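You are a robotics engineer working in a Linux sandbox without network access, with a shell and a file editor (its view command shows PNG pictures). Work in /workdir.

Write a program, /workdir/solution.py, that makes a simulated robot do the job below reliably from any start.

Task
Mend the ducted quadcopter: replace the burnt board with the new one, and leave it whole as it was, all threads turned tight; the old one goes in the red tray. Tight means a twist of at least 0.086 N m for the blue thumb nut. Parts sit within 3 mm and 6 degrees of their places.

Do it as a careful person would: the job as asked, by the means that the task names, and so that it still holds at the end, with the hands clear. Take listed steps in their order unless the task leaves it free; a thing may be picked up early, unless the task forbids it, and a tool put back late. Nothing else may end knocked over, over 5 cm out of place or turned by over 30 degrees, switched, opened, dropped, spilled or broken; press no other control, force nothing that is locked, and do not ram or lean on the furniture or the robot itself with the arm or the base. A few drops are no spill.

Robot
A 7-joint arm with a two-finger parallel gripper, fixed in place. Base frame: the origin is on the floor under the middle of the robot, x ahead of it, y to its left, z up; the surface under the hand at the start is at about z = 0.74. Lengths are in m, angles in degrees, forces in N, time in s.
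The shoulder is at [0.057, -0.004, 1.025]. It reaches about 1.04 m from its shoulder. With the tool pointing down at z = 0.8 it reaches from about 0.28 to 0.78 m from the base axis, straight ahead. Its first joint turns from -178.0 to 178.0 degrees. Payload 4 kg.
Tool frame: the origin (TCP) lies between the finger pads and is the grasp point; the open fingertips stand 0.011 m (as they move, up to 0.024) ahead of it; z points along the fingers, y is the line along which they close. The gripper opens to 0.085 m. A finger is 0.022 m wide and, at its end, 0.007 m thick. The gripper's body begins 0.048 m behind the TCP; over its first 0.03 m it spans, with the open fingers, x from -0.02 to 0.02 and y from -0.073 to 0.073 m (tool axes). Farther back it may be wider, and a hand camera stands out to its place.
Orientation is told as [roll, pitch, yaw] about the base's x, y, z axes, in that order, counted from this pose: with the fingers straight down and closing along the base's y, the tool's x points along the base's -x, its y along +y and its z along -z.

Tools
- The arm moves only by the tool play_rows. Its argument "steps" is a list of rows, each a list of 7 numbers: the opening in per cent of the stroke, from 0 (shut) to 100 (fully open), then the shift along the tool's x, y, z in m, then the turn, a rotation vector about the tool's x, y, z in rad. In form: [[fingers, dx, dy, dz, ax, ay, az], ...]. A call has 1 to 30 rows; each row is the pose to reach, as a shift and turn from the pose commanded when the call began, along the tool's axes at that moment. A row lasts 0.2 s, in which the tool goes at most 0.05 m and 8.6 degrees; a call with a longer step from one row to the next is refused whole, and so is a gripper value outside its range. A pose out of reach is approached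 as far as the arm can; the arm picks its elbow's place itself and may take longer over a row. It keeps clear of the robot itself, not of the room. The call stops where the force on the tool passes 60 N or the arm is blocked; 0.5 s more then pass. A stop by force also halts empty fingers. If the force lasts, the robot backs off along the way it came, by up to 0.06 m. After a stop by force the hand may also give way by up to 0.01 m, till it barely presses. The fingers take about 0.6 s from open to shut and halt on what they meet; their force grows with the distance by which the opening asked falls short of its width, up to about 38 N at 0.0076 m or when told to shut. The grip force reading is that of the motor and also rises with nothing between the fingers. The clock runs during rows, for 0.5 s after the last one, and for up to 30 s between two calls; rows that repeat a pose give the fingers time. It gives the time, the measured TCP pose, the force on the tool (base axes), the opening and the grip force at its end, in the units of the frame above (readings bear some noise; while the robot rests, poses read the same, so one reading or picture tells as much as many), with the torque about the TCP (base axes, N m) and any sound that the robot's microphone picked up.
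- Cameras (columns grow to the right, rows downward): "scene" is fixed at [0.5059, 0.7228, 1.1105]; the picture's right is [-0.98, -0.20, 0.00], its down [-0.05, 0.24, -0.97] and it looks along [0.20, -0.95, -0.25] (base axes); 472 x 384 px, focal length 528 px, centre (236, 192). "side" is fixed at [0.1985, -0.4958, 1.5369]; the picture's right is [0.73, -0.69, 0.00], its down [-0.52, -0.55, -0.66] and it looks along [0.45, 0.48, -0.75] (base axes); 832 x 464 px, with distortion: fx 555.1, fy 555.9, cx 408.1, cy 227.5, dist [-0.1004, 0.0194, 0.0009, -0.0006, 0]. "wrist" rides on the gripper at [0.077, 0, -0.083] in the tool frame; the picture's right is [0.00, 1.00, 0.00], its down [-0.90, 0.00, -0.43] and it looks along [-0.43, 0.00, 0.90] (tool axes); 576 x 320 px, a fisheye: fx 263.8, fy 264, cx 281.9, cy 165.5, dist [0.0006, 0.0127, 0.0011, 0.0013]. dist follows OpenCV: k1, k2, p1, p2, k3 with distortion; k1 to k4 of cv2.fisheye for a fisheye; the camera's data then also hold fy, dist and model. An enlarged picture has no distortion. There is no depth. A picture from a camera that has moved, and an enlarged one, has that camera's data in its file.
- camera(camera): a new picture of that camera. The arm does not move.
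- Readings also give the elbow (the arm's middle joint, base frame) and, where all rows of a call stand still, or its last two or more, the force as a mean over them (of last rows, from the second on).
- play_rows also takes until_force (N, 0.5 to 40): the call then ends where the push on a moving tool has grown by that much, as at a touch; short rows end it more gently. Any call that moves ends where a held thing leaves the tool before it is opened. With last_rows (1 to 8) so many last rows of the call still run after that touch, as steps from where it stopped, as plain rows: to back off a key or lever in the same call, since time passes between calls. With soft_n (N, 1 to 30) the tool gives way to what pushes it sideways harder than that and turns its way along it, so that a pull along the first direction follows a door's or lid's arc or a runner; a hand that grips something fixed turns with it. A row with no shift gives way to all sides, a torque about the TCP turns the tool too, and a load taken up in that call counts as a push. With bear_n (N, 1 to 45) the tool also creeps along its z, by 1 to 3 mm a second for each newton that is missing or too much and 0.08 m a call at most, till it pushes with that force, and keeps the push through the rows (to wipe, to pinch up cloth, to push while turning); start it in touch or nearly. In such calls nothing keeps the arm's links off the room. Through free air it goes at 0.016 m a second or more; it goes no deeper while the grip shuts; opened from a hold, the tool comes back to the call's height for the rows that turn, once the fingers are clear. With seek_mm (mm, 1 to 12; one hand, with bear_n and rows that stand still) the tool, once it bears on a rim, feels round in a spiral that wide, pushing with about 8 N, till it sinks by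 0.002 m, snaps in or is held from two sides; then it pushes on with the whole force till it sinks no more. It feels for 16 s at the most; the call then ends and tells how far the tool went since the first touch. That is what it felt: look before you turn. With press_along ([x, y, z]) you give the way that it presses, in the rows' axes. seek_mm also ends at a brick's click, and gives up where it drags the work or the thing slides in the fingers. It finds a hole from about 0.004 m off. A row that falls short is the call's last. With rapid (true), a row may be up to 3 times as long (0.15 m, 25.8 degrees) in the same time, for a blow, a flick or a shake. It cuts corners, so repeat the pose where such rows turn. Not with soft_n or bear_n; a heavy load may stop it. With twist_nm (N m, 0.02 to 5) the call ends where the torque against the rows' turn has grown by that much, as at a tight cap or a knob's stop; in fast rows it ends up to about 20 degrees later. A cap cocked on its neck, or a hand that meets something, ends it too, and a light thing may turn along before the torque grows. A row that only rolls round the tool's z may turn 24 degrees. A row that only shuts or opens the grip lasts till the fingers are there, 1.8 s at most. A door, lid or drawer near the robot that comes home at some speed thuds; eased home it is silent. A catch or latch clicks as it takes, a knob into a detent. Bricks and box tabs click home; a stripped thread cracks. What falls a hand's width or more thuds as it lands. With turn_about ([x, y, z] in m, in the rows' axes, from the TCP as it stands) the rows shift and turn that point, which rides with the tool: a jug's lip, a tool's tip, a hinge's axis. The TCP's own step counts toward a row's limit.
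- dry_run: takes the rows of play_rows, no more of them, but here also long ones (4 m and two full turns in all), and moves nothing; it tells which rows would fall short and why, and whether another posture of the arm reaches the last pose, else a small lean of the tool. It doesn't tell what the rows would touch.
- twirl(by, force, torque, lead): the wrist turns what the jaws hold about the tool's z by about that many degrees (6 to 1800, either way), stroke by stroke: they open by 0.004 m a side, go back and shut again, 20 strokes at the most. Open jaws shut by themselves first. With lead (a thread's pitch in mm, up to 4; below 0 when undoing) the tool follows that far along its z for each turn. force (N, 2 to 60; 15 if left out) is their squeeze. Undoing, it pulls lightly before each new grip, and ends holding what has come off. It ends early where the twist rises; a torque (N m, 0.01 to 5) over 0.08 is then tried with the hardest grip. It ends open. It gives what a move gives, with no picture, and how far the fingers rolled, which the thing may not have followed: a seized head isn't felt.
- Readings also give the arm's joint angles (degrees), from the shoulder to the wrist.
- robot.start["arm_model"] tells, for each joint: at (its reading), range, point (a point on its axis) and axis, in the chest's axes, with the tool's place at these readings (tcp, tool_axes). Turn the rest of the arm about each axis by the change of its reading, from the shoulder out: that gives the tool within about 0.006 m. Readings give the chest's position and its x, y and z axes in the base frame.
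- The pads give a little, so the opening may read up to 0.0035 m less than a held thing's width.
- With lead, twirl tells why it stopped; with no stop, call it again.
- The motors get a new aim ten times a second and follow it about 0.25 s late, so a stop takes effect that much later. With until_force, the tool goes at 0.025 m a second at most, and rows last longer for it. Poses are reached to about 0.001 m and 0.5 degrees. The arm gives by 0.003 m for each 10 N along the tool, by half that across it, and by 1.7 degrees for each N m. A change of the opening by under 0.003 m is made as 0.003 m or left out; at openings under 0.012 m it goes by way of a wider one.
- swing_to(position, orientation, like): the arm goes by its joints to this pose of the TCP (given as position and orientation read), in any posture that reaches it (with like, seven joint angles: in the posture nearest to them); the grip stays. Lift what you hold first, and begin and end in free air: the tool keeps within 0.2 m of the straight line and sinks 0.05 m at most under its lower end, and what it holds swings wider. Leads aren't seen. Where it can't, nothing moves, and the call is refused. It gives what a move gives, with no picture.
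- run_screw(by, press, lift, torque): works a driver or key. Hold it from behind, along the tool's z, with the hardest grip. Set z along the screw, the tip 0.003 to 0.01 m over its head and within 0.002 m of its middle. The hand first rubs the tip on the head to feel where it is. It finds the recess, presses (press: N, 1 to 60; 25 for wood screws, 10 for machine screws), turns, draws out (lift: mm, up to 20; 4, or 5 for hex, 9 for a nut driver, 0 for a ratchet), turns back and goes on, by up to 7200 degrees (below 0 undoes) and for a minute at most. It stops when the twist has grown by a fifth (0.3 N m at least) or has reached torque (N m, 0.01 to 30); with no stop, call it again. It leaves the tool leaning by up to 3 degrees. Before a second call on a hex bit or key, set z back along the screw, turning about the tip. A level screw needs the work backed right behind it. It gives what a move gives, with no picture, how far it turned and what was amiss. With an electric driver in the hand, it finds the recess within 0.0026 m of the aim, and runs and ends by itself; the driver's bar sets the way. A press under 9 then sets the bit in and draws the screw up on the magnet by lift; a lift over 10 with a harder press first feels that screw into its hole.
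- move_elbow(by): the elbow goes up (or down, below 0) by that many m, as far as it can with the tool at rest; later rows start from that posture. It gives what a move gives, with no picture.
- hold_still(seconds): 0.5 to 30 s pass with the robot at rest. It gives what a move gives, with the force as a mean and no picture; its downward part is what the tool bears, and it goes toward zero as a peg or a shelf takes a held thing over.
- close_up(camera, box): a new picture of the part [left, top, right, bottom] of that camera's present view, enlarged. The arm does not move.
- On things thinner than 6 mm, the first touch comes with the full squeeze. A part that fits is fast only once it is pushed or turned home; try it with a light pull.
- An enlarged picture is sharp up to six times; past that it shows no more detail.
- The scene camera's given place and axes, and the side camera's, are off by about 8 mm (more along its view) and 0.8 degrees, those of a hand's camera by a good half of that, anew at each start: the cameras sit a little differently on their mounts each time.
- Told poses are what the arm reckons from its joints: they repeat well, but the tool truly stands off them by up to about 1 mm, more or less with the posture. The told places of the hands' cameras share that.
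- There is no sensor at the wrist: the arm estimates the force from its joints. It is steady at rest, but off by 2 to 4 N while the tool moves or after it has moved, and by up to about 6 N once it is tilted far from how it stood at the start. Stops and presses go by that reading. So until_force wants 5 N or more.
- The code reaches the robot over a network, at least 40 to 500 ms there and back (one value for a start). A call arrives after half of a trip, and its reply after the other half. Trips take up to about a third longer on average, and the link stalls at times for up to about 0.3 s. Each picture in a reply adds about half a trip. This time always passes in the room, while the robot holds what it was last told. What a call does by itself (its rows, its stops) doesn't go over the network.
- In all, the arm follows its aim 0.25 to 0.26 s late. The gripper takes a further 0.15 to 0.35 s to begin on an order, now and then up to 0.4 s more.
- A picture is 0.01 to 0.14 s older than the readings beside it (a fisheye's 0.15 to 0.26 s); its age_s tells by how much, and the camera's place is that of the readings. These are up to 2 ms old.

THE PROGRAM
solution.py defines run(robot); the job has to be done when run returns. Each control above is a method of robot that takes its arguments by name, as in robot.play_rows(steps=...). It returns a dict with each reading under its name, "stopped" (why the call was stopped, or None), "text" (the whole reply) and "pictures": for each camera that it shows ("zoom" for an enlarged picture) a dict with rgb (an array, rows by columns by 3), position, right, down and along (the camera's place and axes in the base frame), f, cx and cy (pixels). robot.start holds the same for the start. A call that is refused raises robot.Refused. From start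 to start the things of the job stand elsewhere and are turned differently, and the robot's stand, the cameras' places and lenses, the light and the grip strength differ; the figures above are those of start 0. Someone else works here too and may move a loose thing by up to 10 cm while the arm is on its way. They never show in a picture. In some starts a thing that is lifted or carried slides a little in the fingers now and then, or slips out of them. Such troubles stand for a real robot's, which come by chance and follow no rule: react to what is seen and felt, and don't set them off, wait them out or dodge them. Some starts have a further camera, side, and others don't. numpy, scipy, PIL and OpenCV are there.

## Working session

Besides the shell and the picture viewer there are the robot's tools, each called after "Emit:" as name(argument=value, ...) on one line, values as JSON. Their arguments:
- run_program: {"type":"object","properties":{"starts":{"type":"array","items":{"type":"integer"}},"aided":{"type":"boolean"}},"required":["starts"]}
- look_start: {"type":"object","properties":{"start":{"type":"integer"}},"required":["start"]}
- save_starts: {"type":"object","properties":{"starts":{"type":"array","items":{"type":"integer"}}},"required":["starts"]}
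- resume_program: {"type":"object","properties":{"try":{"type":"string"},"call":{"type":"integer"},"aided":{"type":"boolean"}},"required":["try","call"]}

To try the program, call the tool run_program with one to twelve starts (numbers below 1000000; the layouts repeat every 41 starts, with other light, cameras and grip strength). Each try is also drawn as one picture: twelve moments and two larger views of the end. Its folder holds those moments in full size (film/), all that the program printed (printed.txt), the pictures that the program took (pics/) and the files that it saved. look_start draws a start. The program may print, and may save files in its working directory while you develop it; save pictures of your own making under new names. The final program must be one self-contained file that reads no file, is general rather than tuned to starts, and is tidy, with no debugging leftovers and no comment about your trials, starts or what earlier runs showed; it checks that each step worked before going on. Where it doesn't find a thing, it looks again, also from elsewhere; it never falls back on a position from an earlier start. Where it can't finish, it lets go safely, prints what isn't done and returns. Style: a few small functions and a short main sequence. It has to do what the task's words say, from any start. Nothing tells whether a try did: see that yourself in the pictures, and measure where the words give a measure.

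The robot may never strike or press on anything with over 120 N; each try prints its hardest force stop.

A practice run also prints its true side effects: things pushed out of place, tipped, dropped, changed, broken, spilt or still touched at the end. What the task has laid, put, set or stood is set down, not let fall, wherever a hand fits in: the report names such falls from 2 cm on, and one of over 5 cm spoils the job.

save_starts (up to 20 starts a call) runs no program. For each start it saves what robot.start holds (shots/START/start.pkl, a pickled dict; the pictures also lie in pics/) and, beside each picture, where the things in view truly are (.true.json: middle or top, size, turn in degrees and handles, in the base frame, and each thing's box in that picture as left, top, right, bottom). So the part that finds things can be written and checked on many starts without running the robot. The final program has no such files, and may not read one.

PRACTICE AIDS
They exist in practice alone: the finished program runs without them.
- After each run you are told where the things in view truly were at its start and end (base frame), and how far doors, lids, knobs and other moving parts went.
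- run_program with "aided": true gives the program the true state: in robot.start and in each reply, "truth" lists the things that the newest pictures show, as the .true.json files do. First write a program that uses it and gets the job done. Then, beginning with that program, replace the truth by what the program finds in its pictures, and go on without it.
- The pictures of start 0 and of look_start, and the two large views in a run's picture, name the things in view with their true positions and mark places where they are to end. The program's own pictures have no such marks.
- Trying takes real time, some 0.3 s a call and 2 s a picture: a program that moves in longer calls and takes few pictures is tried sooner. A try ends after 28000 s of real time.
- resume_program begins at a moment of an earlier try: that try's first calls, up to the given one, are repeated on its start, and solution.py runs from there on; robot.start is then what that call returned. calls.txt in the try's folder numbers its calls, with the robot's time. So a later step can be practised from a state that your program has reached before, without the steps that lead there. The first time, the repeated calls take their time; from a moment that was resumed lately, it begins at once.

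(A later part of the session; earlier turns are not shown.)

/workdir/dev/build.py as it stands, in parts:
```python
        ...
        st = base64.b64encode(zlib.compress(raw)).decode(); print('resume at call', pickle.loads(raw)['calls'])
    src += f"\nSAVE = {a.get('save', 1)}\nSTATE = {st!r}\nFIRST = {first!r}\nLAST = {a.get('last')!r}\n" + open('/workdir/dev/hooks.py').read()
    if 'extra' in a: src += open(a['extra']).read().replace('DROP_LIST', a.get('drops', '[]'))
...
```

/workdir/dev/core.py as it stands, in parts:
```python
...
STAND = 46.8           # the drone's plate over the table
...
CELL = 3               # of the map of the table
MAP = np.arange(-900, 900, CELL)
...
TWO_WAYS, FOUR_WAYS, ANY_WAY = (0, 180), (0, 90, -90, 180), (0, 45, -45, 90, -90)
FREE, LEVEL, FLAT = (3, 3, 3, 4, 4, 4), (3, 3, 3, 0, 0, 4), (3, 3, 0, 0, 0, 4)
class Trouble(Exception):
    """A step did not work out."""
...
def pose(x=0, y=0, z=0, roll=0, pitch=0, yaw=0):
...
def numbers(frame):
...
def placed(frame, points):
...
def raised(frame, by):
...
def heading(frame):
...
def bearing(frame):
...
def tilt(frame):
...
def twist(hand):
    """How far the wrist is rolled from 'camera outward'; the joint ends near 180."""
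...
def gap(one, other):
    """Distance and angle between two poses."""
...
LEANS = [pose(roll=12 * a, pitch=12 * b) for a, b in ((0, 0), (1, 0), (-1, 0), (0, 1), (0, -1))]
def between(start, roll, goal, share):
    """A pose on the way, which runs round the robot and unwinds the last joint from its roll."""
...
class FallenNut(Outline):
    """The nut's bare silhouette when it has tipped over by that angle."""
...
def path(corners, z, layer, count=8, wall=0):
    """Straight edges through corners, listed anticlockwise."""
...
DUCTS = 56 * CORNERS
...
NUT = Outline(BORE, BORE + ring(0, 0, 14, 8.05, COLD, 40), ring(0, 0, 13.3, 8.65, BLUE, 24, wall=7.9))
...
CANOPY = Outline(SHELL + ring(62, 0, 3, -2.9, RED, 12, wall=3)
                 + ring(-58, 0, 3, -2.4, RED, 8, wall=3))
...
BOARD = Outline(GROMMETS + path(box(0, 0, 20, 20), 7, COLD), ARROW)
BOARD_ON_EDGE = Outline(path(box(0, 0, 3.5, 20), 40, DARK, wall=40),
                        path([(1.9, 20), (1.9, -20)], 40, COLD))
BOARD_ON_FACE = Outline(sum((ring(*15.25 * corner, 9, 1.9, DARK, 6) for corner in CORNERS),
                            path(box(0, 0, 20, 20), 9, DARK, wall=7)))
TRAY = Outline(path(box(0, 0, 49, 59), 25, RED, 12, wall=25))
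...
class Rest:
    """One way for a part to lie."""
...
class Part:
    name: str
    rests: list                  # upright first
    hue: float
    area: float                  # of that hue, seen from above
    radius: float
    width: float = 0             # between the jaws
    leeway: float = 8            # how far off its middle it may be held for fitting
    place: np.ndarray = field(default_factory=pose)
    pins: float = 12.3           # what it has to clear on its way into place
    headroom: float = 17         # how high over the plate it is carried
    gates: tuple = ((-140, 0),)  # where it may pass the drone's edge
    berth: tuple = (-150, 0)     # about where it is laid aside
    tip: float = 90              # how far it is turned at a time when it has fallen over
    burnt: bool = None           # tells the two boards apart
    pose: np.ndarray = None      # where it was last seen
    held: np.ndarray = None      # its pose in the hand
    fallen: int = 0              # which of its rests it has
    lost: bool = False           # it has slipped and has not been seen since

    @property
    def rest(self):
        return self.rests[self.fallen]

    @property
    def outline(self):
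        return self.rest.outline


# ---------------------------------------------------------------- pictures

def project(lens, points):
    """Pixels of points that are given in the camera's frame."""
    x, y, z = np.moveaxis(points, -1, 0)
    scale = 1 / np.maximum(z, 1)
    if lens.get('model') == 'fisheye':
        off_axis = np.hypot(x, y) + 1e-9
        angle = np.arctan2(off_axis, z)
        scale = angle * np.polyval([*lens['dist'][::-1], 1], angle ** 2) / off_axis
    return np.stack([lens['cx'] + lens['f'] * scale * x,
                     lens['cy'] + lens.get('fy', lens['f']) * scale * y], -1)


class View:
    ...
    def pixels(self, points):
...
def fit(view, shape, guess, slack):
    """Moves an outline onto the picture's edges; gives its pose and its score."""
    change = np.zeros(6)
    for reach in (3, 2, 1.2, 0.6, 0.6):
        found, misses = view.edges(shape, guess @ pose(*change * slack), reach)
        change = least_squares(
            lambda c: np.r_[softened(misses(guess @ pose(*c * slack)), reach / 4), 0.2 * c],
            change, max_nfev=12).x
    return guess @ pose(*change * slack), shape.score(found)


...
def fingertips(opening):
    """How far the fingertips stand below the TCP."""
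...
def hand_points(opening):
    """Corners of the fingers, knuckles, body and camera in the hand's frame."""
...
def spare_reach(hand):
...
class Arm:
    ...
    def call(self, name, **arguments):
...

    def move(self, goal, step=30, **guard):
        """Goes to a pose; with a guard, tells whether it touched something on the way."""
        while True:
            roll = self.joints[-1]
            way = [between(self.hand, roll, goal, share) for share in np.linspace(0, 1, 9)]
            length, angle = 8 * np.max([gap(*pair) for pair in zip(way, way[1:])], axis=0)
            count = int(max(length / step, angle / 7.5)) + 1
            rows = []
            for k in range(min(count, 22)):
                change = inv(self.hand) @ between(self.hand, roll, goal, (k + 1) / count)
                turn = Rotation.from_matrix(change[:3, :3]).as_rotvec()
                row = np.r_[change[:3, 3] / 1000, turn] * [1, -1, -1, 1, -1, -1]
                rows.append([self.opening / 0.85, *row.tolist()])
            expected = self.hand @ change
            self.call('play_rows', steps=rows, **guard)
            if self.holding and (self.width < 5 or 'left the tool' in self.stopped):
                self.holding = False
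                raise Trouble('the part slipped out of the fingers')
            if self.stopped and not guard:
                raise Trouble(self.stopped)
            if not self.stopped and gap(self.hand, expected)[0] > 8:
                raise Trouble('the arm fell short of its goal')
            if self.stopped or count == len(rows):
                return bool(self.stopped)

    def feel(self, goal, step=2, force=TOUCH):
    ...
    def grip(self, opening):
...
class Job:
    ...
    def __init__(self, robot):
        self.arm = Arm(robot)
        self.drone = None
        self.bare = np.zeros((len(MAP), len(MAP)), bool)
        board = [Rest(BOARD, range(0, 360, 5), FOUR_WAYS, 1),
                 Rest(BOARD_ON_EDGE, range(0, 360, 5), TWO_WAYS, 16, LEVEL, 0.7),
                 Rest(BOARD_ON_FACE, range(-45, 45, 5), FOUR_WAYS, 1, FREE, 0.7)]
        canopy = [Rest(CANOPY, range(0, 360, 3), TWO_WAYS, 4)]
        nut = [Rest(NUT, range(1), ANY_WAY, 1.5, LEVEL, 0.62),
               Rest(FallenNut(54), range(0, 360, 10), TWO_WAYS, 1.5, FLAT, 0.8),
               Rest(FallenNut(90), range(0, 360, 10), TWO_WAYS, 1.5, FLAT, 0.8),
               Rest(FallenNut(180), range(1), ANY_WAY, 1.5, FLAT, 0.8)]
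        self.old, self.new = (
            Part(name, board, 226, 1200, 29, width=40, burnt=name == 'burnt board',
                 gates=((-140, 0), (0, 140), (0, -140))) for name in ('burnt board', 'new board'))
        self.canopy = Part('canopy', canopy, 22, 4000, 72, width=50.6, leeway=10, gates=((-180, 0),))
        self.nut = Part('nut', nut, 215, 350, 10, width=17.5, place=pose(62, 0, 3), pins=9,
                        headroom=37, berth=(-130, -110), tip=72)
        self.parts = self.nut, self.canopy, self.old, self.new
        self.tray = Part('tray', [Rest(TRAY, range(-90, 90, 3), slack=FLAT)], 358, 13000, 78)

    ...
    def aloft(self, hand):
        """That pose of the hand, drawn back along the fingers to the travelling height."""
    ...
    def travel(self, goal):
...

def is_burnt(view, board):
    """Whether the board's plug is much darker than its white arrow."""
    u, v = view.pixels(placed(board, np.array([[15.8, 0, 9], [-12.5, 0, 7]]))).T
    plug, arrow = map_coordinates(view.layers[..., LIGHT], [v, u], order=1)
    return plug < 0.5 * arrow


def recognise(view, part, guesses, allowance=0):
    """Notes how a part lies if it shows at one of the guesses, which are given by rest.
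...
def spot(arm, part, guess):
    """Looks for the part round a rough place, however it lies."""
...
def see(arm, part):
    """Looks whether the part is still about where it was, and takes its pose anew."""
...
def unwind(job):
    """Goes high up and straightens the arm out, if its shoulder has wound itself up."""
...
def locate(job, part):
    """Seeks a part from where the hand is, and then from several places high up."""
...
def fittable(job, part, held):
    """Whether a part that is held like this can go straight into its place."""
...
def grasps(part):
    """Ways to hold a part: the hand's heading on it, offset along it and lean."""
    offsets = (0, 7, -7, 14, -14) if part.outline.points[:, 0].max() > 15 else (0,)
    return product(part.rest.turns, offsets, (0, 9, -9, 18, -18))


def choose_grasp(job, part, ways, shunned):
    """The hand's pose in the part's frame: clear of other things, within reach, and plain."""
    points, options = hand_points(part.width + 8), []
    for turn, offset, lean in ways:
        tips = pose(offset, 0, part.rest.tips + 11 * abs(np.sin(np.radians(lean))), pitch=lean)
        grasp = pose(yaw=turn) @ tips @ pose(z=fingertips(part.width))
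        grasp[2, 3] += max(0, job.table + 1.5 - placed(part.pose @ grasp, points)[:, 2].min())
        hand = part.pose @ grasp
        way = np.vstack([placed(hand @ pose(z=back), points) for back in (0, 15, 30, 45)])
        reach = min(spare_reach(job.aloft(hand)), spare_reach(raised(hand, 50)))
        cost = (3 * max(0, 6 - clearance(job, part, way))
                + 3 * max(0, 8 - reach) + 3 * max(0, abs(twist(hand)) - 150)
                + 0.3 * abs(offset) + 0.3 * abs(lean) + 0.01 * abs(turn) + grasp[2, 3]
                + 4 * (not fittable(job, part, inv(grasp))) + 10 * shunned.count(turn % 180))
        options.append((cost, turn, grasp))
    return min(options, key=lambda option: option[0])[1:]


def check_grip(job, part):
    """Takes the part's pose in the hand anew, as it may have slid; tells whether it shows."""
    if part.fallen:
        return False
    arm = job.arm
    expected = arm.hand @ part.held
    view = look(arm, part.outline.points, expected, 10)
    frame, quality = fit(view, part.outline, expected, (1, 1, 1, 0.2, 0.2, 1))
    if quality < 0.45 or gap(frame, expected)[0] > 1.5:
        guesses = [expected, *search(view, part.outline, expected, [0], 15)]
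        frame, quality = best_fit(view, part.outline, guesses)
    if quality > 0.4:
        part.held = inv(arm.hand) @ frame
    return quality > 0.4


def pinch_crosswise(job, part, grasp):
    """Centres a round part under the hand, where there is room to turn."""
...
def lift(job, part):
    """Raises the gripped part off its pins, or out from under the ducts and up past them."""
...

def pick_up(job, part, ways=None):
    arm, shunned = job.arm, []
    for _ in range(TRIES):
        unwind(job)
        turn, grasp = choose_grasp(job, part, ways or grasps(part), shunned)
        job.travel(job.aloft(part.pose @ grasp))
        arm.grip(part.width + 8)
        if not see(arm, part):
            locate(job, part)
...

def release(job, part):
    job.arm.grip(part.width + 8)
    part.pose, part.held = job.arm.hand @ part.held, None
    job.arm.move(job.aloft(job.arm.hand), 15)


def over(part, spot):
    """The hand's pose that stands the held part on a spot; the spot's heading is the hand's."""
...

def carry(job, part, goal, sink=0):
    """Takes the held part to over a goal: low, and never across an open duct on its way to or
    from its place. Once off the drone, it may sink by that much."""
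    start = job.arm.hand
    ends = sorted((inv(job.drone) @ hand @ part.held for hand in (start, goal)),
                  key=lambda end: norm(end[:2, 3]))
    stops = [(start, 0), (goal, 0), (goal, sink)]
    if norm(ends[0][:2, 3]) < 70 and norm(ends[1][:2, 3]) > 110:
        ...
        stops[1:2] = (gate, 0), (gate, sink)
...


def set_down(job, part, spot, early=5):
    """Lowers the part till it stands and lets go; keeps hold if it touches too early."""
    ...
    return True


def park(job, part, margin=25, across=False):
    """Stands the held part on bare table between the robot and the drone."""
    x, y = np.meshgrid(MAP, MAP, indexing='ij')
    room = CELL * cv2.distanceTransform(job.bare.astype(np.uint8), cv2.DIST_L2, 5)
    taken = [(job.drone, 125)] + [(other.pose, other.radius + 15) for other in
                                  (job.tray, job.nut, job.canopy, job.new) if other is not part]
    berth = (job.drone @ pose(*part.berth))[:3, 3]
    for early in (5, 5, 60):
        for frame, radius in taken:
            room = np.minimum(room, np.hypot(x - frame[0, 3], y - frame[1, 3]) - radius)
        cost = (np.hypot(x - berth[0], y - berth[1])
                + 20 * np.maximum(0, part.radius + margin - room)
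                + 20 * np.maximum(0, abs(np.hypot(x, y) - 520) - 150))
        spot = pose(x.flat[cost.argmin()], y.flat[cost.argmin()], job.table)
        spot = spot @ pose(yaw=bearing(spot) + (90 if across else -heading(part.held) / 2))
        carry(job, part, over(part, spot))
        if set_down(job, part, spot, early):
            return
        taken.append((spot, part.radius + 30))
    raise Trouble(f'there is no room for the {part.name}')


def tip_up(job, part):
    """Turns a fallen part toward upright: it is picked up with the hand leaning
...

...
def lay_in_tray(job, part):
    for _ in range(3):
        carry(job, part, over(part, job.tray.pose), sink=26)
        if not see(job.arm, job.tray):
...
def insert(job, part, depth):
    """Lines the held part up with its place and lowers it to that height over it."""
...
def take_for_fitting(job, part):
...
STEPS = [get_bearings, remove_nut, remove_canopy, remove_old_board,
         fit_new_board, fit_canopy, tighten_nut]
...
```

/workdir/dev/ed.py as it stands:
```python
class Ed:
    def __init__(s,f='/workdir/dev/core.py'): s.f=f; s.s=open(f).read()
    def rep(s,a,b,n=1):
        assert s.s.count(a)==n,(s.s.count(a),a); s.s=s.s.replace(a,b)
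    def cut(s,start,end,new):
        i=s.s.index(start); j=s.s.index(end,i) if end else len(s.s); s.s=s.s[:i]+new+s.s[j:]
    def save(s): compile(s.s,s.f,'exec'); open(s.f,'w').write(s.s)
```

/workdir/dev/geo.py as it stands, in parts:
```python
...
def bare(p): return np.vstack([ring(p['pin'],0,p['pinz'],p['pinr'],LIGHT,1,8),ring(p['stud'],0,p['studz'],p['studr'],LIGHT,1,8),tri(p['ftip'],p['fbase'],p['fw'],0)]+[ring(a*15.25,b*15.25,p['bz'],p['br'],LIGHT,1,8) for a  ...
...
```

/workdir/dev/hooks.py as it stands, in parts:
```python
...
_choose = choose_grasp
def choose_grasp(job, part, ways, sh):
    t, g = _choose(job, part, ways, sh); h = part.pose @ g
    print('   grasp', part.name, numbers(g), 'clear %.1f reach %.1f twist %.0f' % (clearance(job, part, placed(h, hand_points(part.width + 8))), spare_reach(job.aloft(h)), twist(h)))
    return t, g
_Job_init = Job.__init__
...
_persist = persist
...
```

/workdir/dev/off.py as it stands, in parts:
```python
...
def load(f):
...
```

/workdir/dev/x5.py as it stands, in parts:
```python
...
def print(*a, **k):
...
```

```bash
cd /workdir; cp dev/core.py dev/core_v3.py; cat > /tmp/e1.py <<'EOF'
import sys; sys.path.insert(0,'/workdir/dev')
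from ed import Ed
e=Ed()
e.rep('''LEANS = [pose(roll=12 * a, pitch=12 * b) for a, b in ((0, 0), (1, 0), (-1, 0), (0, 1), (0, -1))]


''','')
e.rep('''def recognise(view, part, guesses, allowance=0):
    """Notes how a part lies if it shows at one of the guesses, which are given by rest.
    An upright outline has inner edges too, so its score counts for more."""
    sightings = []
''','''def recognise(view, part, guesses, allowance=0):
    """Notes how a part lies if it shows at one of the guesses, which are given by rest.
    An upright outline has inner edges too, so its score counts for more."""
    leans = [pose(), pose(roll=12), pose(roll=-12), pose(pitch=12), pose(pitch=-12)]
    sightings = []
''')
e.rep("for lean in LEANS]","for lean in leans]")
e.cut('def clearance(job, part, points):','def fittable','''def outside_frame(x, y):
    """How far points lie outside the ducts and the plate's ends, seen from above."""
    discs = [(*duct, 47) for duct in DUCTS] + [(-59, 0, 26), (59, 0, 26)]
    return np.min([np.hypot(x - a, y - b) - radius for a, b, radius in discs], axis=0)


def clearance(job, part, points):
    """How near points come to the frame, the leaflet behind its tail, or other parts."""
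    x, y, z = placed(inv(job.drone), points).T
    leaflet = max(100, (inv(job.drone) @ part.pose)[0, 3] + 32) + 0.55 * (z + STAND)
    gaps = [leaflet - x, np.maximum(outside_frame(x, y), z)]
    for other in (job.tray, job.nut, job.canopy, job.new):
        if other is not part:
            local, size = placed(inv(other.pose), points), abs(other.outline.points).max(0)
            gaps.append((abs(local) - size).max(1))
    return np.min(gaps)


''')
e.cut('def lift(job, part):','def pick_up','''def lift(job, part):
    """Raises the gripped part off its pins, or out from under the frame and up past it."""
    arm = job.arm
    x, y, z = placed(inv(job.drone) @ arm.hand @ part.held, part.outline.points).T
    if z.max() < -10 and outside_frame(x, y).min() < 4:
        shifts = sorted(product(range(-48, 49, 3), repeat=2), key=norm)
        shift = max(shifts, key=lambda s: min(4, outside_frame(x + s[0], y + s[1]).min()))
        arm.feel(job.drone @ pose(*shift, 2) @ inv(job.drone) @ arm.hand)
    arm.move(raised(arm.hand, max(16, 10 - z.min())), 4)


''')
e.rep('''    arm, shunned = job.arm, []
    for _ in range(TRIES):
        unwind(job)''','''    """Looks from above and again from near by, unless the part is hidden there, and grips it."""
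    arm, shunned, hidden = job.arm, [], False
    for _ in range(TRIES):
        unwind(job)''')
e.rep('''        if not see(arm, part):
            spot(arm, part, part.pose)
            continue
''','''        if not see(arm, part) and not hidden:
            hidden = not spot(arm, part, part.pose)
            continue
''')
e.save()
EOF
python3 /tmp/e1.py
cat > dev/x6.py <<'EOF'

# ---- nut drops along its lane
CFG = DROP_LIST
def _truth(job, part):
    t = [t for c in ('side', 'scene', 'wrist') if c in job.arm.robot.start['pictures'] or c == 'wrist'
         for t in job.arm.robot.camera(camera=c).get('truth') or [] if t['name'].endswith(part.name)]
    return t[0] if t else None
def _drop(job, part, rng):
    arm = job.arm
    x = rng.uniform(*CFG.get('xs', (-100, 55))); d = rng.choice([-1, 1]); v = CFG.get('v', 28)
    if x - d * v * 2.4 > 70: d = 1
    if CFG.get('d'): d = CFG['d']
    hand = over(part, job.drone @ pose(x - d * v * 2.4, 0, part.headroom))
    job.travel(job.aloft(hand)); arm.move(hand); start, rows = arm.hand, []
    for k in range(1, 5):
        c = inv(start) @ pose(*job.drone[:3, 0] * d * v * k) @ start
        rows.append([0 if k < 2 else (part.width + 16) / 0.85, *(c[:3, 3] / 1000 * [1, -1, -1]).tolist(), 0, 0, 0])
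    arm.holding = False; arm.call('play_rows', steps=rows); arm.robot.hold_still(seconds=1)
    t = _truth(job, part)
    print(f'DROP x={x:.0f} d={d}:', t and (numbers(inv(job.drone) @ pose(*1000 * np.array(t['centre'])))[:3].round().astype(int).tolist(), t['tilt']))
    arm.opening = part.width + 16
def trials(job):
    part = job.nut; rng = np.random.default_rng(int(abs(job.new.pose[1, 3]) * 1000) + CFG.get('seed', 0))
    def drop(job):
        take_for_fitting(job, part); _drop(job, part, rng)
    for k in range(CFG.get('n', 6)):
        _persist(job, drop); _persist(job, recover)
    _persist(job, lambda job: (take_for_fitting(job, part), park(job, part)))
_persist_outer = persist
def persist(job, step):
    return step(job) if step is trials else _persist_outer(job, step)
STEPS[2:] = [trials]
TRIES = CFG.get('tries', 3)
EOF
python3 dev/build.py extra=dev/x6.py "drops=dict(n=5,tries=4)" && echo built
```

```text
built
```

Emit:
run_program(starts=[42,43,46,49,52,85,88,91], aided=true)

```text
start 42: the program ran to its end; ended at 867 s after 535 calls; force stops 0; side effects: none; picture: runs/030_start42/film.png
truly, at the start (base frame, m): new board middle [0.668, 0.173, 0.744], turned 16.0 degrees; orange canopy middle [0.663, 0.035, 0.802], turned -90.0 degrees; blue thumb nut middle [0.722, 0.035, 0.797], turned -90.0 degrees; red tray top [0.62, -0.215, 0.743], turned -90.0 degrees; red tray middle [0.62, -0.215, 0.752], turned -90.0 degrees
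truly, at the end (base frame, m): new board middle [0.668, 0.173, 0.744], turned 16.0 degrees; orange canopy middle [0.663, 0.034, 0.802], turned -90.0 degrees; blue thumb nut middle [0.57, -0.016, 0.749], turned -158.0 degrees; red tray top [0.62, -0.215, 0.743], turned -90.0 degrees
[#65] DROP x=24 d=1: ([48, -4, 11], 180)
[#126] drop: the nut cannot be gripped
[#221] DROP x=-99 d=-1: ([-89, -50, -37], 90)
[#302] recover: the nut is nowhere to be seen
[#382] recover: the nut is nowhere to be seen
[#455] recover: the nut is nowhere to be seen
[#532] recover: the nut is nowhere to be seen
[#535] Not done: trials

start 43: the program ran to its end; ended at 1404 s after 1027 calls; force stops 0; side effects: none; picture: runs/030_start43/film.png
truly, at the start (base frame, m): new board middle [0.604, 0.169, 0.744], turned 60.0 degrees; orange canopy middle [0.663, 0.035, 0.802], turned -90.0 degrees; blue thumb nut middle [0.722, 0.035, 0.797], turned -90.0 degrees; red tray top [0.62, -0.215, 0.743], turned -90.0 degrees; red tray middle [0.62, -0.215, 0.752], turned -90.0 degrees
truly, at the end (base frame, m): new board middle [0.604, 0.169, 0.744], turned 60.0 degrees; orange canopy middle [0.662, 0.036, 0.802], turned -90.0 degrees; blue thumb nut middle [0.59, 0.122, 0.748], turned -14.0 degrees; red tray top [0.62, -0.215, 0.743], turned -90.0 degrees
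[#66] DROP x=-65 d=-1: ([-74, 10, 8], 90)
[#108] drop: the nut cannot be gripped
[#137] drop: the nut cannot be gripped
[#166] drop: the nut cannot be gripped
[#261] DROP x=-3 d=1: ([2, 4, 37], 95)
[#332] DROP x=-72 d=1: ([-70, 89, -39], 90)
[#509] recover: the nut is nowhere to be seen
[#681] recover: the nut is nowhere to be seen
[#853] recover: the nut is nowhere to be seen
[#1024] recover: the nut is nowhere to be seen
[#1027] Not done: trials

start 46: the program ran to its end; ended at 517 s after 241 calls; force stops 0; side effects: none; picture: runs/030_start46/film.png
truly, at the start (base frame, m): new board middle [0.727, 0.192, 0.744], turned 152.0 degrees; orange canopy middle [0.663, -0.015, 0.802], turned -90.0 degrees; blue thumb nut middle [0.722, -0.015, 0.797], turned -90.0 degrees; red tray top [0.62, -0.265, 0.743], turned -90.0 degrees; red tray middle [0.62, -0.265, 0.752], turned -90.0 degrees
truly, at the end (base frame, m): new board middle [0.727, 0.192, 0.744], turned 152.0 degrees; orange canopy middle [0.663, -0.015, 0.802], turned -90.0 degrees; red tray top [0.62, -0.265, 0.743], turned -90.0 degrees
[#65] DROP x=10 d=1: ([172, -12, -39], 0)
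[#91] DROP x=-67 d=1: ([-517, -62, -733], 0)
[#128] recover: the nut is nowhere to be seen
[#164] recover: the nut is nowhere to be seen
[#200] recover: the nut is nowhere to be seen
[#238] recover: the nut is nowhere to be seen
[#241] Not done: trials

start 49: the program ran to its end; ended at 1168 s after 701 calls; force stops 0; side effects: none; picture: runs/030_start49/film.png
truly, at the start (base frame, m): new board middle [0.675, 0.066, 0.744], turned 148.0 degrees; orange canopy middle [0.713, -0.065, 0.802], turned -90.0 degrees; blue thumb nut middle [0.772, -0.065, 0.797], turned -90.0 degrees; red tray top [0.67, -0.315, 0.743], turned -90.0 degrees; antistatic pad middle [0.66, 0.155, 0.744], turned -90.0 degrees
truly, at the end (base frame, m): new board middle [0.675, 0.066, 0.744], turned 148.0 degrees; orange canopy middle [0.712, -0.065, 0.802], turned -90.0 degrees; blue thumb nut middle [0.786, -0.14, 0.748], turned 3.0 degrees; red tray top [0.67, -0.315, 0.743], turned -90.0 degrees; red tray middle [0.67, -0.315, 0.752], turned -90.0 degrees
[#66] DROP x=46 d=1: ([55, -18, 9], 90)
[#128] DROP x=30 d=1: ([43, -1, 11], 180)
[#221] DROP x=32 d=1: ([77, -76, -38], 90)
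[#359] drop: the nut cannot be gripped
[#474] drop: the nut cannot be gripped
[#590] drop: the nut cannot be gripped
[#698] drop: the nut cannot be gripped
[#701] Not done: trials

start 52: the program ran to its end; ended at 1232 s after 828 calls; force stops 0; side effects: none; picture: runs/030_start52/film.png
truly, at the start (base frame, m): new board middle [0.771, 0.08, 0.744], turned 130.0 degrees; orange canopy middle [0.663, -0.065, 0.802], turned -90.0 degrees; blue thumb nut middle [0.722, -0.065, 0.797], turned -90.0 degrees; red tray top [0.62, -0.315, 0.743], turned -90.0 degrees; antistatic pad middle [0.61, 0.155, 0.744], turned -90.0 degrees
truly, at the end (base frame, m): new board middle [0.771, 0.08, 0.744], turned 130.0 degrees; orange canopy middle [0.663, -0.065, 0.802], turned -90.0 degrees; blue thumb nut middle [0.592, 0.006, 0.748], turned 36.0 degrees; red tray top [0.62, -0.315, 0.743], turned -90.0 degrees
[#65] DROP x=-41 d=-1: ([-35, 3, 31], 90)
[#125] drop: the part slipped out of the fingers
[#212] DROP x=18 d=1: ([0, 1, 37], 95)
[#289] DROP x=-57 d=1: ([-68, 71, -39], 90)
[#416] recover: the nut is nowhere to be seen
[#550] recover: the nut is nowhere to be seen
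[#678] recover: the nut is nowhere to be seen
[#825] recover: the nut is nowhere to be seen
[#828] Not done: trials

start 85: the program ran to its end; ended at 1905 s after 1430 calls; force stops 0; side effects: none; picture: runs/030_start85/film.png
truly, at the start (base frame, m): new board middle [0.649, 0.015, 0.744], turned 149.0 degrees; orange canopy middle [0.613, -0.115, 0.802], turned -90.0 degrees; blue thumb nut middle [0.672, -0.115, 0.797], turned -90.0 degrees; red tray top [0.57, -0.365, 0.743], turned -90.0 degrees; red tray middle [0.57, -0.365, 0.752], turned -90.0 degrees
truly, at the end (base frame, m): new board middle [0.649, 0.015, 0.744], turned 149.0 degrees; orange canopy middle [0.611, -0.116, 0.808], turned -92.0 degrees; blue thumb nut middle [0.521, -0.099, 0.748], turned -44.0 degrees; red tray top [0.57, -0.365, 0.743], turned -90.0 degrees; red tray middle [0.57, -0.365, 0.752], turned -90.0 degrees
[#67] DROP x=14 d=1: ([50, -5, 10], 180)
[#171] DROP x=-42 d=-1: ([-36, 0, 30], 0)
[#196] DROP x=-38 d=1: ([-115, -80, -39], 90)
[#281] DROP x=8 d=1: ([40, -2, 10], 180)
[#434] DROP x=-49 d=-1: ([-89, 17, -39], 90)
[#718] <lambda>: the nut cannot be gripped
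[#969] <lambda>: the nut cannot be gripped
[#1213] <lambda>: the nut cannot be gripped
[#1427] <lambda>: the nut cannot be gripped
[#1430] Not done: trials

start 88: the program ran to its end; ended at 601 s after 384 calls; force stops 0; side effects: none; picture: runs/030_start88/film.png
truly, at the start (base frame, m): new board middle [0.728, -0.05, 0.744], turned 176.0 degrees; orange canopy middle [0.613, 0.035, 0.802], turned -90.0 degrees; blue thumb nut middle [0.672, 0.035, 0.797], turned -90.0 degrees; red tray top [0.57, -0.215, 0.743], turned -90.0 degrees; red tray middle [0.57, -0.215, 0.752], turned -90.0 degrees
truly, at the end (base frame, m): new board middle [0.728, -0.05, 0.744], turned 176.0 degrees; orange canopy middle [0.613, 0.035, 0.802], turned -90.0 degrees; blue thumb nut middle [0.516, 0.036, 0.747], turned -115.0 degrees; red tray top [0.57, -0.215, 0.743], turned -90.0 degrees; antistatic pad middle [0.56, 0.255, 0.744], turned -90.0 degrees
[#67] DROP x=-19 d=-1: ([-2, 0, 36], 5)
[#93] DROP x=-87 d=1: ([-93, 2, -40], 0)
[#174] drop: the nut cannot be gripped
[#243] drop: the nut cannot be gripped
[#313] drop: the nut cannot be gripped
[#381] drop: the nut cannot be gripped
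[#384] Not done: trials

start 91: the program ran to its end; ended at 825 s after 461 calls; force stops 0; side effects: rp nut on the floor; picture: runs/030_start91/film.png
truly, at the start (base frame, m): new board middle [0.572, 0.017, 0.75], turned -155.0 degrees; orange canopy middle [0.663, -0.115, 0.802], turned -90.0 degrees; blue thumb nut middle [0.722, -0.115, 0.797], turned -90.0 degrees; red tray top [0.62, -0.365, 0.743], turned -90.0 degrees; antistatic pad middle [0.599, 0.063, 0.744], turned -104.0 degrees
truly, at the end (base frame, m): new board middle [0.572, 0.017, 0.75], turned -155.0 degrees; orange canopy middle [0.663, -0.115, 0.802], turned -90.0 degrees; red tray top [0.62, -0.365, 0.743], turned -90.0 degrees
[#65] DROP x=-96 d=-1: ([-347, 14, -39], 90)
[#124] DROP x=10 d=1: ([3, 0, 37], 95)
[#196] DROP x=34 d=1: ([53, 51, 8], 90)
[#276] DROP x=-64 d=-1: ([-642, -551, -773], 93)
[#321] recover: the nut is nowhere to be seen
[#366] recover: the nut is nowhere to be seen
[#412] recover: the nut is nowhere to be seen
[#458] recover: the nut is nowhere to be seen
[#461] Not done: trials
```

```bash
cd /workdir; grep -h "slipped" runs/*/printed.txt | sed 's/\[#[0-9]*\] //' | sort | uniq -c; for r in $(ls runs | cut -d_ -f1 | sort -u); do echo -n "$r:$(ls -d runs/${r}_* | wc -l)/$(grep -l 'nut: the part slipped' runs/${r}_*/printed.txt 2>/dev/null | sed 's/.*start//; s/\/.*//' | tr '\n' ',') "; done; echo; python3 - <<'EOF'
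import json,glob,numpy as np
rows={}
for f in glob.glob('/workdir/shots/*/pics/*.true.json')+glob.glob('/workdir/shots/*/*.true.json'):
    s=int(f.split('/')[3]); d=json.load(open(f)); d=d if isinstance(d,list) else d.get('things',d.get('truth'))
    for t in d: rows.setdefault(s,{})[t['name']]=t
print(sorted(rows))
print({n for r in rows.values() for n in r})
for s in sorted(rows):
    r=rows[s]
    if s>=41 or 'orange canopy' not in r: continue
    c=np.array(r['orange canopy']['centre'])*1000-[3,0,0]
    print(s,c[:2].round(),*[(n[:4],(np.array(r[n]['centre'])*1000-c)[:2].round().astype(int).tolist(),r[n]['yaw'])+((r[n].get('tilt'),[round(1000*x) for x in r[n]['size']]) if n=='leaflet' else ()) for n in ('leaflet','new board') if n in r])
EOF
```

```text
      6 drop: the part slipped out of the fingers
      4 fit_canopy: the part slipped out of the fingers
      6 fit_new_board: the part slipped out of the fingers
      1 let_go: the part slipped out of the fingers
      4 remove_canopy: the part slipped out of the fingers
      5 remove_nut: the part slipped out of the fingers
      7 remove_old_board: the part slipped out of the fingers
      5 take: the part slipped out of the fingers
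      5 tighten_nut: the part slipped out of the fingers
003:1/ 004:1/ 005:1/ 006:1/ 007:1/ 008:1/ 009:1/ 010:12/ 011:1/ 012:1/ 013:12/ 014:12/18,7, 015:1/ 016:1/10, 017:1/ 018:1/ 019:1/ 020:1/ 021:1/ 022:12/ 023:12/ 024:12/2, 025:12/ 026:12/ 027:10/ 028:6/ 029:8/42,49,52, 030:8/ 
[0, 1, 2, 3, 4, 5, 6, 7, 8, 9, 10, 11, 12, 13, 14, 15, 16, 17, 18, 19, 20, 21, 22, 23, 24, 25, 26, 27, 28, 29]
{'new board', 'leaflet', 'blue thumb nut', 'red tray', 'antistatic pad', 'orange canopy'}
0 [660. -65.] ('new ', [26, 136], 150.0)
1 [660.  35.] ('new ', [8, 138], 16.0)
2 [660.  35.] ('new ', [-56, 134], 60.0)
3 [ 610. -115.] ('new ', [39, 130], 149.0)
4 [610. 235.] ('new ', [-208, 87], -142.0)
5 [660. -15.] ('new ', [67, 207], 152.0)
6 [610.  35.] ('new ', [118, -85], 176.0)
7 [610.  35.] ('new ', [-6, 121], -174.0)
8 [710. -65.] ('new ', [-35, 131], 148.0)
9 [ 660. -115.] ('new ', [-88, 132], -155.0)
10 [710.  85.] ('new ', [-134, 237], 8.0)
11 [660. -65.] ('new ', [111, 145], 130.0)
12 [710. -65.] ('new ', [-144, -27], 78.0)
13 [660. -65.] ('new ', [-201, 94], 175.0)
14 [660.  85.] ('new ', [88, 158], 121.0)
15 [660. -15.] ('leaf', [201, 14], -85.0, 0, [420, 193, 265]) ('new ', [-96, 134], 89.0)
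16 [710.  85.] ('new ', [-25, -124], 85.0)
17 [660. -65.] ('new ', [18, 130], 44.0)
18 [660. -65.] ('new ', [57, 172], -128.0)
19 [610.  35.] ('new ', [-151, 118], -37.0)
20 [ 232. -613.] ('new ', [126, 40], 134.0)
21 [660. -15.] ('new ', [-3, 163], 35.0)
22 [660. -15.] ('new ', [86, 157], -115.0)
23 [710. -15.] ('new ', [7, 130], 82.0)
24 [710. -15.] ('new ', [41, 139], -32.0)
25 [660. -15.] ('new ', [-51, 307], -84.0)
26 [710.  35.] ('new ', [48, 171], -85.0)
27 [660. -65.] ('new ', [136, 66], -69.0)
28 [660. -15.] ('new ', [-14, 109], 154.0)
29 [610. -15.] ('new ', [-160, 10], -94.0)
```

View /workdir/start0/pics/000_side.png

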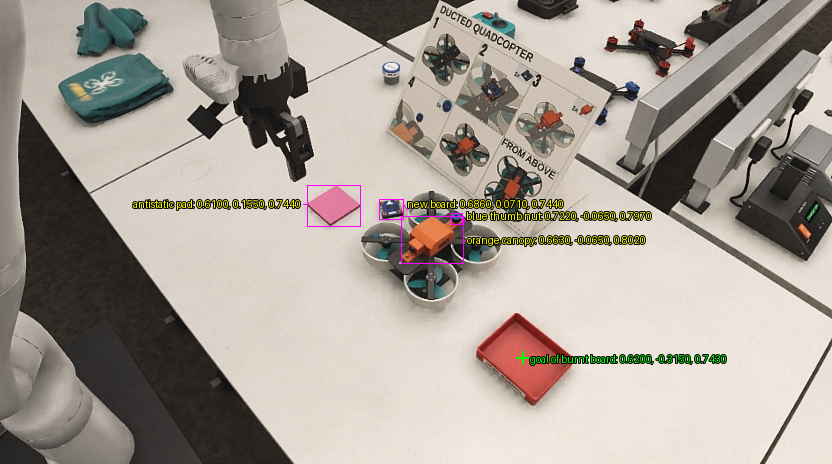

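View /workdir/start0/pics/000_scene.png

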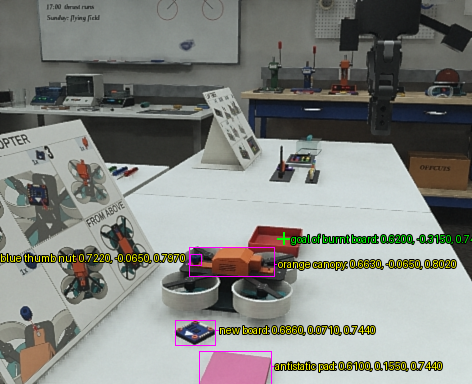

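```bash
cd /workdir; grep -h -o "leaflet[^;]*" runs/*/printed.txt | sort | uniq -c | head; python3 - <<'EOF'
import pickle,glob,numpy as np
seen={}
for d in sorted(glob.glob('/workdir/runs/02[4-9]_*')+glob.glob('/workdir/runs/030_*')):
    s=int(d.split('start')[-1])%41
    if s in seen: continue
    for f in sorted(glob.glob(d+'/v0[0-2]*.pkl')):
        v=pickle.load(open(f,'rb'))
        t=[t for t in v['truth'] or [] if t['name']=='leaflet']
        if t and v['drone'] is not None:
            t=t[0]; seen[s]=1
            print(s,(np.linalg.inv(v['drone'])@np.r_[1000*np.array(t['centre']),1])[:3].round(),t['yaw'],t['size']); break
EOF
```

```text
0 [265. 109.  76.] -93.0 [0.42, 0.193, 0.265]
1 [268.  -6.  84.] -97.0 [0.42, 0.193, 0.265]
10 [ 225. -123.   85.] -95.0 [0.42, 0.193, 0.265]
11 [282.  24.  82.] -92.0 [0.42, 0.193, 0.265]
12 [219. -25.  86.] -94.0 [0.42, 0.193, 0.265]
13 [297.  27.  83.] -87.0 [0.42, 0.193, 0.265]
14 [271.  40.  89.] -83.0 [0.42, 0.193, 0.265]
15 [196.  17.  82.] -85.0 [0.42, 0.193, 0.265]
2 [274.  -1.  82.] -86.0 [0.42, 0.193, 0.265]
4 [287. -16.  89.] -83.0 [0.42, 0.193, 0.265]
5 [275. -93.  92.] -94.0 [0.42, 0.193, 0.265]
8 [252. -27.  71.] -93.0 [0.42, 0.193, 0.265]
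20 [256.  34.  86.] -172.0 [0.42, 0.193, 0.265]
28 [218. -75.  91.] -85.0 [0.42, 0.193, 0.265]
3 [218.  -5.  97.] -87.0 [0.42, 0.193, 0.265]
6 [281. -39.  83.] -91.0 [0.42, 0.193, 0.265]
9 [269.  50.  88.] -98.0 [0.42, 0.193, 0.265]
```

```bash
cd /workdir; python3 - <<'EOF'
import pickle,glob,numpy as np,cv2,sys
sys.path.insert(0,'dev'); from core import *
for d in sorted(glob.glob('runs/030_*')+glob.glob('runs/024_*')):
    try: s=pickle.load(open(d+'/state_remove_nut.pkl','rb'))
    except Exception as e: continue
    room=CELL*cv2.distanceTransform(s['bare'].astype(np.uint8),cv2.DIST_L2,5)
    out=[]
    for x in (-110,-120,-130,-140,-150):
        p=(s['drone']@pose(x))[:2,3]; i,j=np.rint((p-MAP[0])/CELL).astype(int); out.append(round(float(room[i,j])))
    print(d,out)
EOF
python3 dev/show.py 030_start88 94 135 msg | cut -c1-140 | head -40
```

```text
runs/030_start42 [19, 28, 40, 49, 58]
runs/030_start43 [18, 27, 36, 48, 57]
runs/030_start46 [21, 30, 39, 51, 60]
runs/030_start49 [21, 30, 42, 51, 60]
runs/030_start52 [21, 30, 39, 51, 60]
runs/030_start85 [18, 30, 39, 48, 60]
runs/030_start88 [26, 35, 44, 56, 66]
runs/030_start91 [27, 36, 45, 57, 66]
 #94 t360 {n: 4, g: 42} -> [-43.6 0.8 66.9 -0.1 -4.8 -0.1] w41.9 g0 j[4, 35, 0, 96, 1, 44, -5]
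 #95 t361 {n: 1, g: 42} -> [-43.6 0.9 67.8 -0.1 -4.8 -0.1] w41.9 g0 j[4, 35, 0, 96, 1, 44, -5]
 nut NOT seen rest0 yaw: -115.0, tilt: 0
 #98 t364 {n: 7, g: 42} -> [-11.4 -1.3 254.0 0.2 -15. 3.3] w41.9 g0 j[2, 22, -1, 83, 0, 61, 0]
 nut NOT seen rest0 yaw: -115.0, tilt: 0
 nut NOT seen rest0 yaw: -115.0, tilt: 0
 nut NOT seen rest0 yaw: -115.0, tilt: 0
 nut NOT seen rest0 yaw: -115.0, tilt: 0
 nut NOT seen rest0 yaw: -115.0, tilt: 0
 nut NOT seen rest0 yaw: -115.0, tilt: 0
 nut NOT seen rest0 yaw: -115.0, tilt: 0
 #107 t370 {n: 4, g: 42} -> [-130.4 -7.0 252.6 -0.2 -15.2 3.4] w41.9 g0 j[2, 6, -2, 104, 1, 55, -1]
 nut seen rest0 [514.0 34.7 739.4 0. 0. 4.0] yaw: -115.0, tilt: 0
 grasp nut [0. 0. 25.7 0. 0. 0.] clear -5.9 reach 258.8 twist 0
 #110 t373 {n: 7, g: 42} -> [-94.9 0.5 67.5 0.1 0.3 4.0] w41.9 g0 j[3, 33, -2, 100, 1, 47, -1]
 #111 t374 {n: 4, g: 26} -> [-94.9 0.5 67.6 0.1 0.2 3.9] w25.9 g0 j[3, 33, -2, 100, 1, 47, -1]
 nut NOT seen rest0 yaw: -115.0, tilt: 0
 nut NOT seen rest0 yaw: -115.0, tilt: 0
 #115 t378 {n: 7, g: 26} -> [-10.1 -1.1 253.5 -0.1 -15.2 3.6] w25.9 g0 j[2, 22, -2, 83, 1, 61, -1]
 nut NOT seen rest0 yaw: -115.0, tilt: 0
 nut NOT seen rest0 yaw: -115.0, tilt: 0
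 nut NOT seen rest0 yaw: -115.0, tilt: 0
 nut NOT seen rest0 yaw: -115.0, tilt: 0
 nut NOT seen rest0 yaw: -115.0, tilt: 0
 nut NOT seen rest0 yaw: -115.0, tilt: 0
 #123 t384 {n: 5, g: 26} -> [-131.0 -6.9 253.7 0.2 -15.1 3.0] w25.9 g0 j[2, 6, -2, 104, 0, 56, -1]
 nut seen rest0 [514.2 34.9 738.9 0. 0. 4.] yaw: -115.0, tilt: 0
 grasp nut [0. 0. 26.0 0. 0. 0.] clear -5.9 reach 258.6 twist 0
 #126 t386 {n: 7, g: 26} -> [-95.1 0.9 67.5 -0.3 0.3 4.5] w25.9 g0 j[3, 33, -2, 100, 2, 47, -2]
 #127 t388 {n: 4, g: 26} -> [-95.0 0.7 68.3 -0.3 0.2 4.4] w25.9 g0 j[3, 33, -2, 100, 2, 47, -2]
 nut NOT seen rest0 yaw: -115.0, tilt: 0
 nut NOT seen rest0 yaw: -115.0, tilt: 0
 #131 t391 {n: 7, g: 26} -> [-10. -1.8 253.0 0.5 -14.9 2.9] w25.9 g0 j[2, 22, -2, 82, 0, 61, -1]
 nut NOT seen rest0 yaw: -115.0, tilt: 0
 nut NOT seen rest0 yaw: -115.0, tilt: 0
 nut NOT seen rest0 yaw: -115.0, tilt: 0
 nut NOT seen rest0 yaw: -115.0, tilt: 0
 nut NOT seen rest0 yaw: -115.0, tilt: 0
 nut NOT seen rest0 yaw: -115.0, tilt: 0
```

```bash
cd /workdir; cat > /tmp/e2.py <<'EOF'
import sys; sys.path.insert(0,'/workdir/dev')
from ed import Ed
e=Ed()
e.rep('''    headroom: float = 17         # how high over the plate it is carried
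    gates: tuple = ((-140, 0),)  # where it may pass the drone's edge
    berth: tuple = (-150, 0)     # about where it is laid aside
''','''    gates: tuple = ((-130, 0),)  # where it may pass the drone's edge
    glide: tuple = ((0,), (17,))  # distances from the drone's middle, and carrying heights there
''')
e.rep('''    def move(self, goal, step=30, **guard):
        """Goes to a pose; with a guard, tells whether it touched something on the way."""''',
'''    def move(self, goal, step=30, bend=np.array, **guard):
        """Goes to a pose, on a way that bend may alter; with a guard, tells of a touch."""''')
e.rep("change = inv(self.hand) @ between(self.hand, roll, goal, (k + 1) / count)","change = inv(self.hand) @ bend(between(self.hand, roll, goal, (k + 1) / count))")
e.cut("        board = [Rest(BOARD,","    @property\n    def table","""        self.old, self.new = board('burnt board', burnt=True), board('new board', burnt=False)
        self.canopy = Part('canopy', [Rest(CANOPY, range(0, 360, 3), TWO_WAYS, 4)], 22, 4000, 72,
                           width=50.6, leeway=10, gates=((-180, 0),))
        self.nut = Part('nut', NUT_RESTS, 215, 350, 10, width=17.5, place=pose(62, 0, 3), pins=9,
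                        glide=((35, 105), (37, 5)), tip=72)
        self.parts = self.nut, self.canopy, self.old, self.new
        self.tray = Part('tray', [Rest(TRAY, range(-90, 90, 3), slack=FLAT)], 358, 13000, 78)

""")
e.rep('''        return self.rest.outline

''','''        return self.rest.outline


BOARD_RESTS = [Rest(BOARD, range(0, 360, 5), FOUR_WAYS, 1),
               Rest(BOARD_ON_EDGE, range(0, 360, 5), TWO_WAYS, 16, LEVEL, 0.7),
               Rest(BOARD_ON_FACE, range(-45, 45, 5), FOUR_WAYS, 1, FREE, 0.7)]
NUT_RESTS = [Rest(NUT, range(1), ANY_WAY, 1.5, LEVEL, 0.62),
             Rest(FallenNut(54), range(0, 360, 10), TWO_WAYS, 1.5, FLAT, 0.8),
             Rest(FallenNut(90), range(0, 360, 10), TWO_WAYS, 1.5, FLAT, 0.8),
             Rest(FallenNut(180), range(1), ANY_WAY, 1.5, FLAT, 0.8)]


def board(name, burnt):
    return Part(name, BOARD_RESTS, 226, 1200, 29, width=40, burnt=burnt,
                gates=((-140, 0), (0, 140), (0, -140)), glide=((165, 195), (17, -9)))

''')
e.rep('def is_burnt(view, board):','def is_burnt(view, frame):')
e.rep('u, v = view.pixels(placed(board, np','u, v = view.pixels(placed(frame, np')
e.rep('''    """Whether the board's plug is much''','''    """Whether the plug of a board with that pose is much''')
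e.rep("(0, 9, -9, 18, -18))","(0, 9, -9, 18, -18, 30, -30, 45, -45))")
e.cut('def choose_grasp','def check_grip','''def choose_grasp(job, part, ways, shunned):
    """The hand's pose in the part's frame: clear of other things, within reach, plain,
    and unlike the shunned ones."""
    points, options = hand_points(part.width + 8), []
    for turn, offset, lean in ways:
        tips = pose(offset, 0, part.rest.tips + 11 * abs(np.sin(np.radians(lean))), pitch=lean)
        grasp = pose(yaw=turn) @ tips @ pose(z=fingertips(part.width))
        grasp[2, 3] += max(0, job.table + 1.5 - placed(part.pose @ grasp, points)[:, 2].min())
        hand = part.pose @ grasp
        way = np.vstack([placed(hand @ pose(z=back), points) for back in (0, 15, 30, 45)])
        room = clearance(job, part, way)
        reach = min(spare_reach(job.aloft(hand)), spare_reach(raised(hand, 50)))
        alike = sum(min(gap(grasp, other @ pose(yaw=yaw))[1] for yaw in TWO_WAYS) < 20
                    for other in shunned)
        cost = (3 * max(0, 6 - room) + 3 * max(0, -room) + 3 * max(0, 8 - reach)
                + 3 * max(0, abs(twist(hand)) - 150) + 0.3 * abs(offset) + 0.01 * abs(turn)
                + 0.3 * abs(lean) + 0.5 * max(0, abs(lean) - 18) + grasp[2, 3]
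                + 4 * (not fittable(job, part, inv(grasp))) + 10 * alike)
        options.append((cost, grasp))
    return min(options, key=lambda option: option[0])[1]


''')
e.cut('def pick_up(job','def release','''def approach(job, part, grasp, hidden):
    """Brings the open fingers round the part and takes its pose anew on the way.
    Stops short where it does not show, unless it is known to be hidden."""
    arm = job.arm
    job.travel(job.aloft(part.pose @ grasp))
    arm.grip(part.width + 8)
    for back in (29 + 3 * (part is job.canopy), 12):
        if not (see(arm, part) or hidden):
            return False
        arm.feel(part.pose @ grasp @ pose(z=back), 5)
    arm.feel(part.pose @ grasp)
    return True


def pinch(job, part, grasp):
    """Shuts the fingers on the part; tells whether they hold it."""
    arm = job.arm
    if gap(arm.hand, part.pose @ grasp)[0] > 3:
        return False
    if part.outline is NUT:
        pinch_crosswise(job, part, grasp)
    arm.grip(0)
    if abs(arm.width - part.width) < 2.5:
        arm.holding, part.held = True, inv(arm.hand) @ part.pose
    else:
        arm.grip(part.width + 12)
    return arm.holding


def pick_up(job, part, ways=None):
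    shunned, hidden = [], False
    for _ in range(TRIES):
        unwind(job)
        grasp, before = choose_grasp(job, part, ways or grasps(part), shunned), part.pose
        if not approach(job, part, grasp, hidden):
            locate(job, part)
            hidden = gap(before, part.pose)[0] < 4
            ways = ways if hidden else None
        elif pinch(job, part, grasp):
            lift(job, part)
            check_grip(job, part)
            return
        else:
            shunned, hidden = [*shunned, grasp], False
    raise Trouble(f'the {part.name} cannot be gripped')


''')
e.cut('def carry(job','def set_down','''def carry(job, part, goal):
    """Takes the held part to over a goal: low, and past the open ducts by one of its gates."""
    def in_drone(hand):
        return inv(job.drone) @ hand @ part.held

    def low(hand):
        frame = in_drone(hand)
        underside = frame[2, 3] - part.radius * np.sin(np.radians(tilt(frame)))
        return raised(hand, np.interp(norm(frame[:2, 3]), *part.glide) - underside)

    inner, outer = sorted(map(in_drone, (job.arm.hand, goal)), key=lambda end: norm(end[:2, 3]))
    job.arm.move(low(job.arm.hand))
    if norm(inner[:2, 3]) < 70 and norm(outer[:2, 3]) > 110:
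        gate = min(part.gates, key=lambda gate: norm(gate - outer[:2, 3]))
        job.arm.move(low(job.drone @ pose(*gate - inner[:2, 3]) @ inner @ inv(part.held)), bend=low)
    job.arm.move(low(goal), bend=low)


''')
e.cut('def park(job','def tip_up','''def park(job, part, margin=25, across=False):
    """Stands the held part on bare table, near the drone's nose."""
    x, y = np.meshgrid(MAP, MAP, indexing='ij')
    along, aside, _ = placed(inv(job.drone), np.dstack([x, y, 0 * x])).transpose(2, 0, 1)
    room = CELL * cv2.distanceTransform(job.bare.astype(np.uint8), cv2.DIST_L2, 5)
    room = np.minimum(room, outside_frame(along, aside))
    taken = [(other.pose, other.radius + 15)
             for other in (job.tray, job.nut, job.canopy, job.new) if other is not part]
    for early in (5, 5, 60):
        for frame, radius in taken:
            room = np.minimum(room, np.hypot(x - frame[0, 3], y - frame[1, 3]) - radius)
        cost = (np.hypot(along + 130, aside) + 20 * np.maximum(0, part.radius + margin - room)
                + 20 * np.maximum(0, abs(np.hypot(x, y) - 520) - 150))
        spot = pose(x.flat[cost.argmin()], y.flat[cost.argmin()], job.table)
        spot = spot @ pose(yaw=bearing(spot) + (90 if across else -heading(part.held) / 2))
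        carry(job, part, over(part, spot))
        if set_down(job, part, spot, early):
            return
        taken.append((spot, part.radius + 30))
    raise Trouble(f'there is no room for the {part.name}')


''')
e.rep("carry(job, part, over(part, job.tray.pose), sink=26)","carry(job, part, over(part, job.tray.pose))")
e.save()
h=Ed('/workdir/dev/hooks.py')
h.rep("t, g = _choose(job, part, ways, sh)","g = _choose(job, part, ways, sh)")
h.rep("    return t, g","    return g")
h.save()
EOF
python3 /tmp/e2.py; grep -n "def low" -B8 -A16 dev/core.py | head -5
```

```text
836-    return spot @ pose(yaw=heading(part.held)) @ inv(part.held)
837-
838-
839-def carry(job, part, goal):
840-    """Takes the held part to over a goal: low, and past the open ducts by one of its gates."""
```

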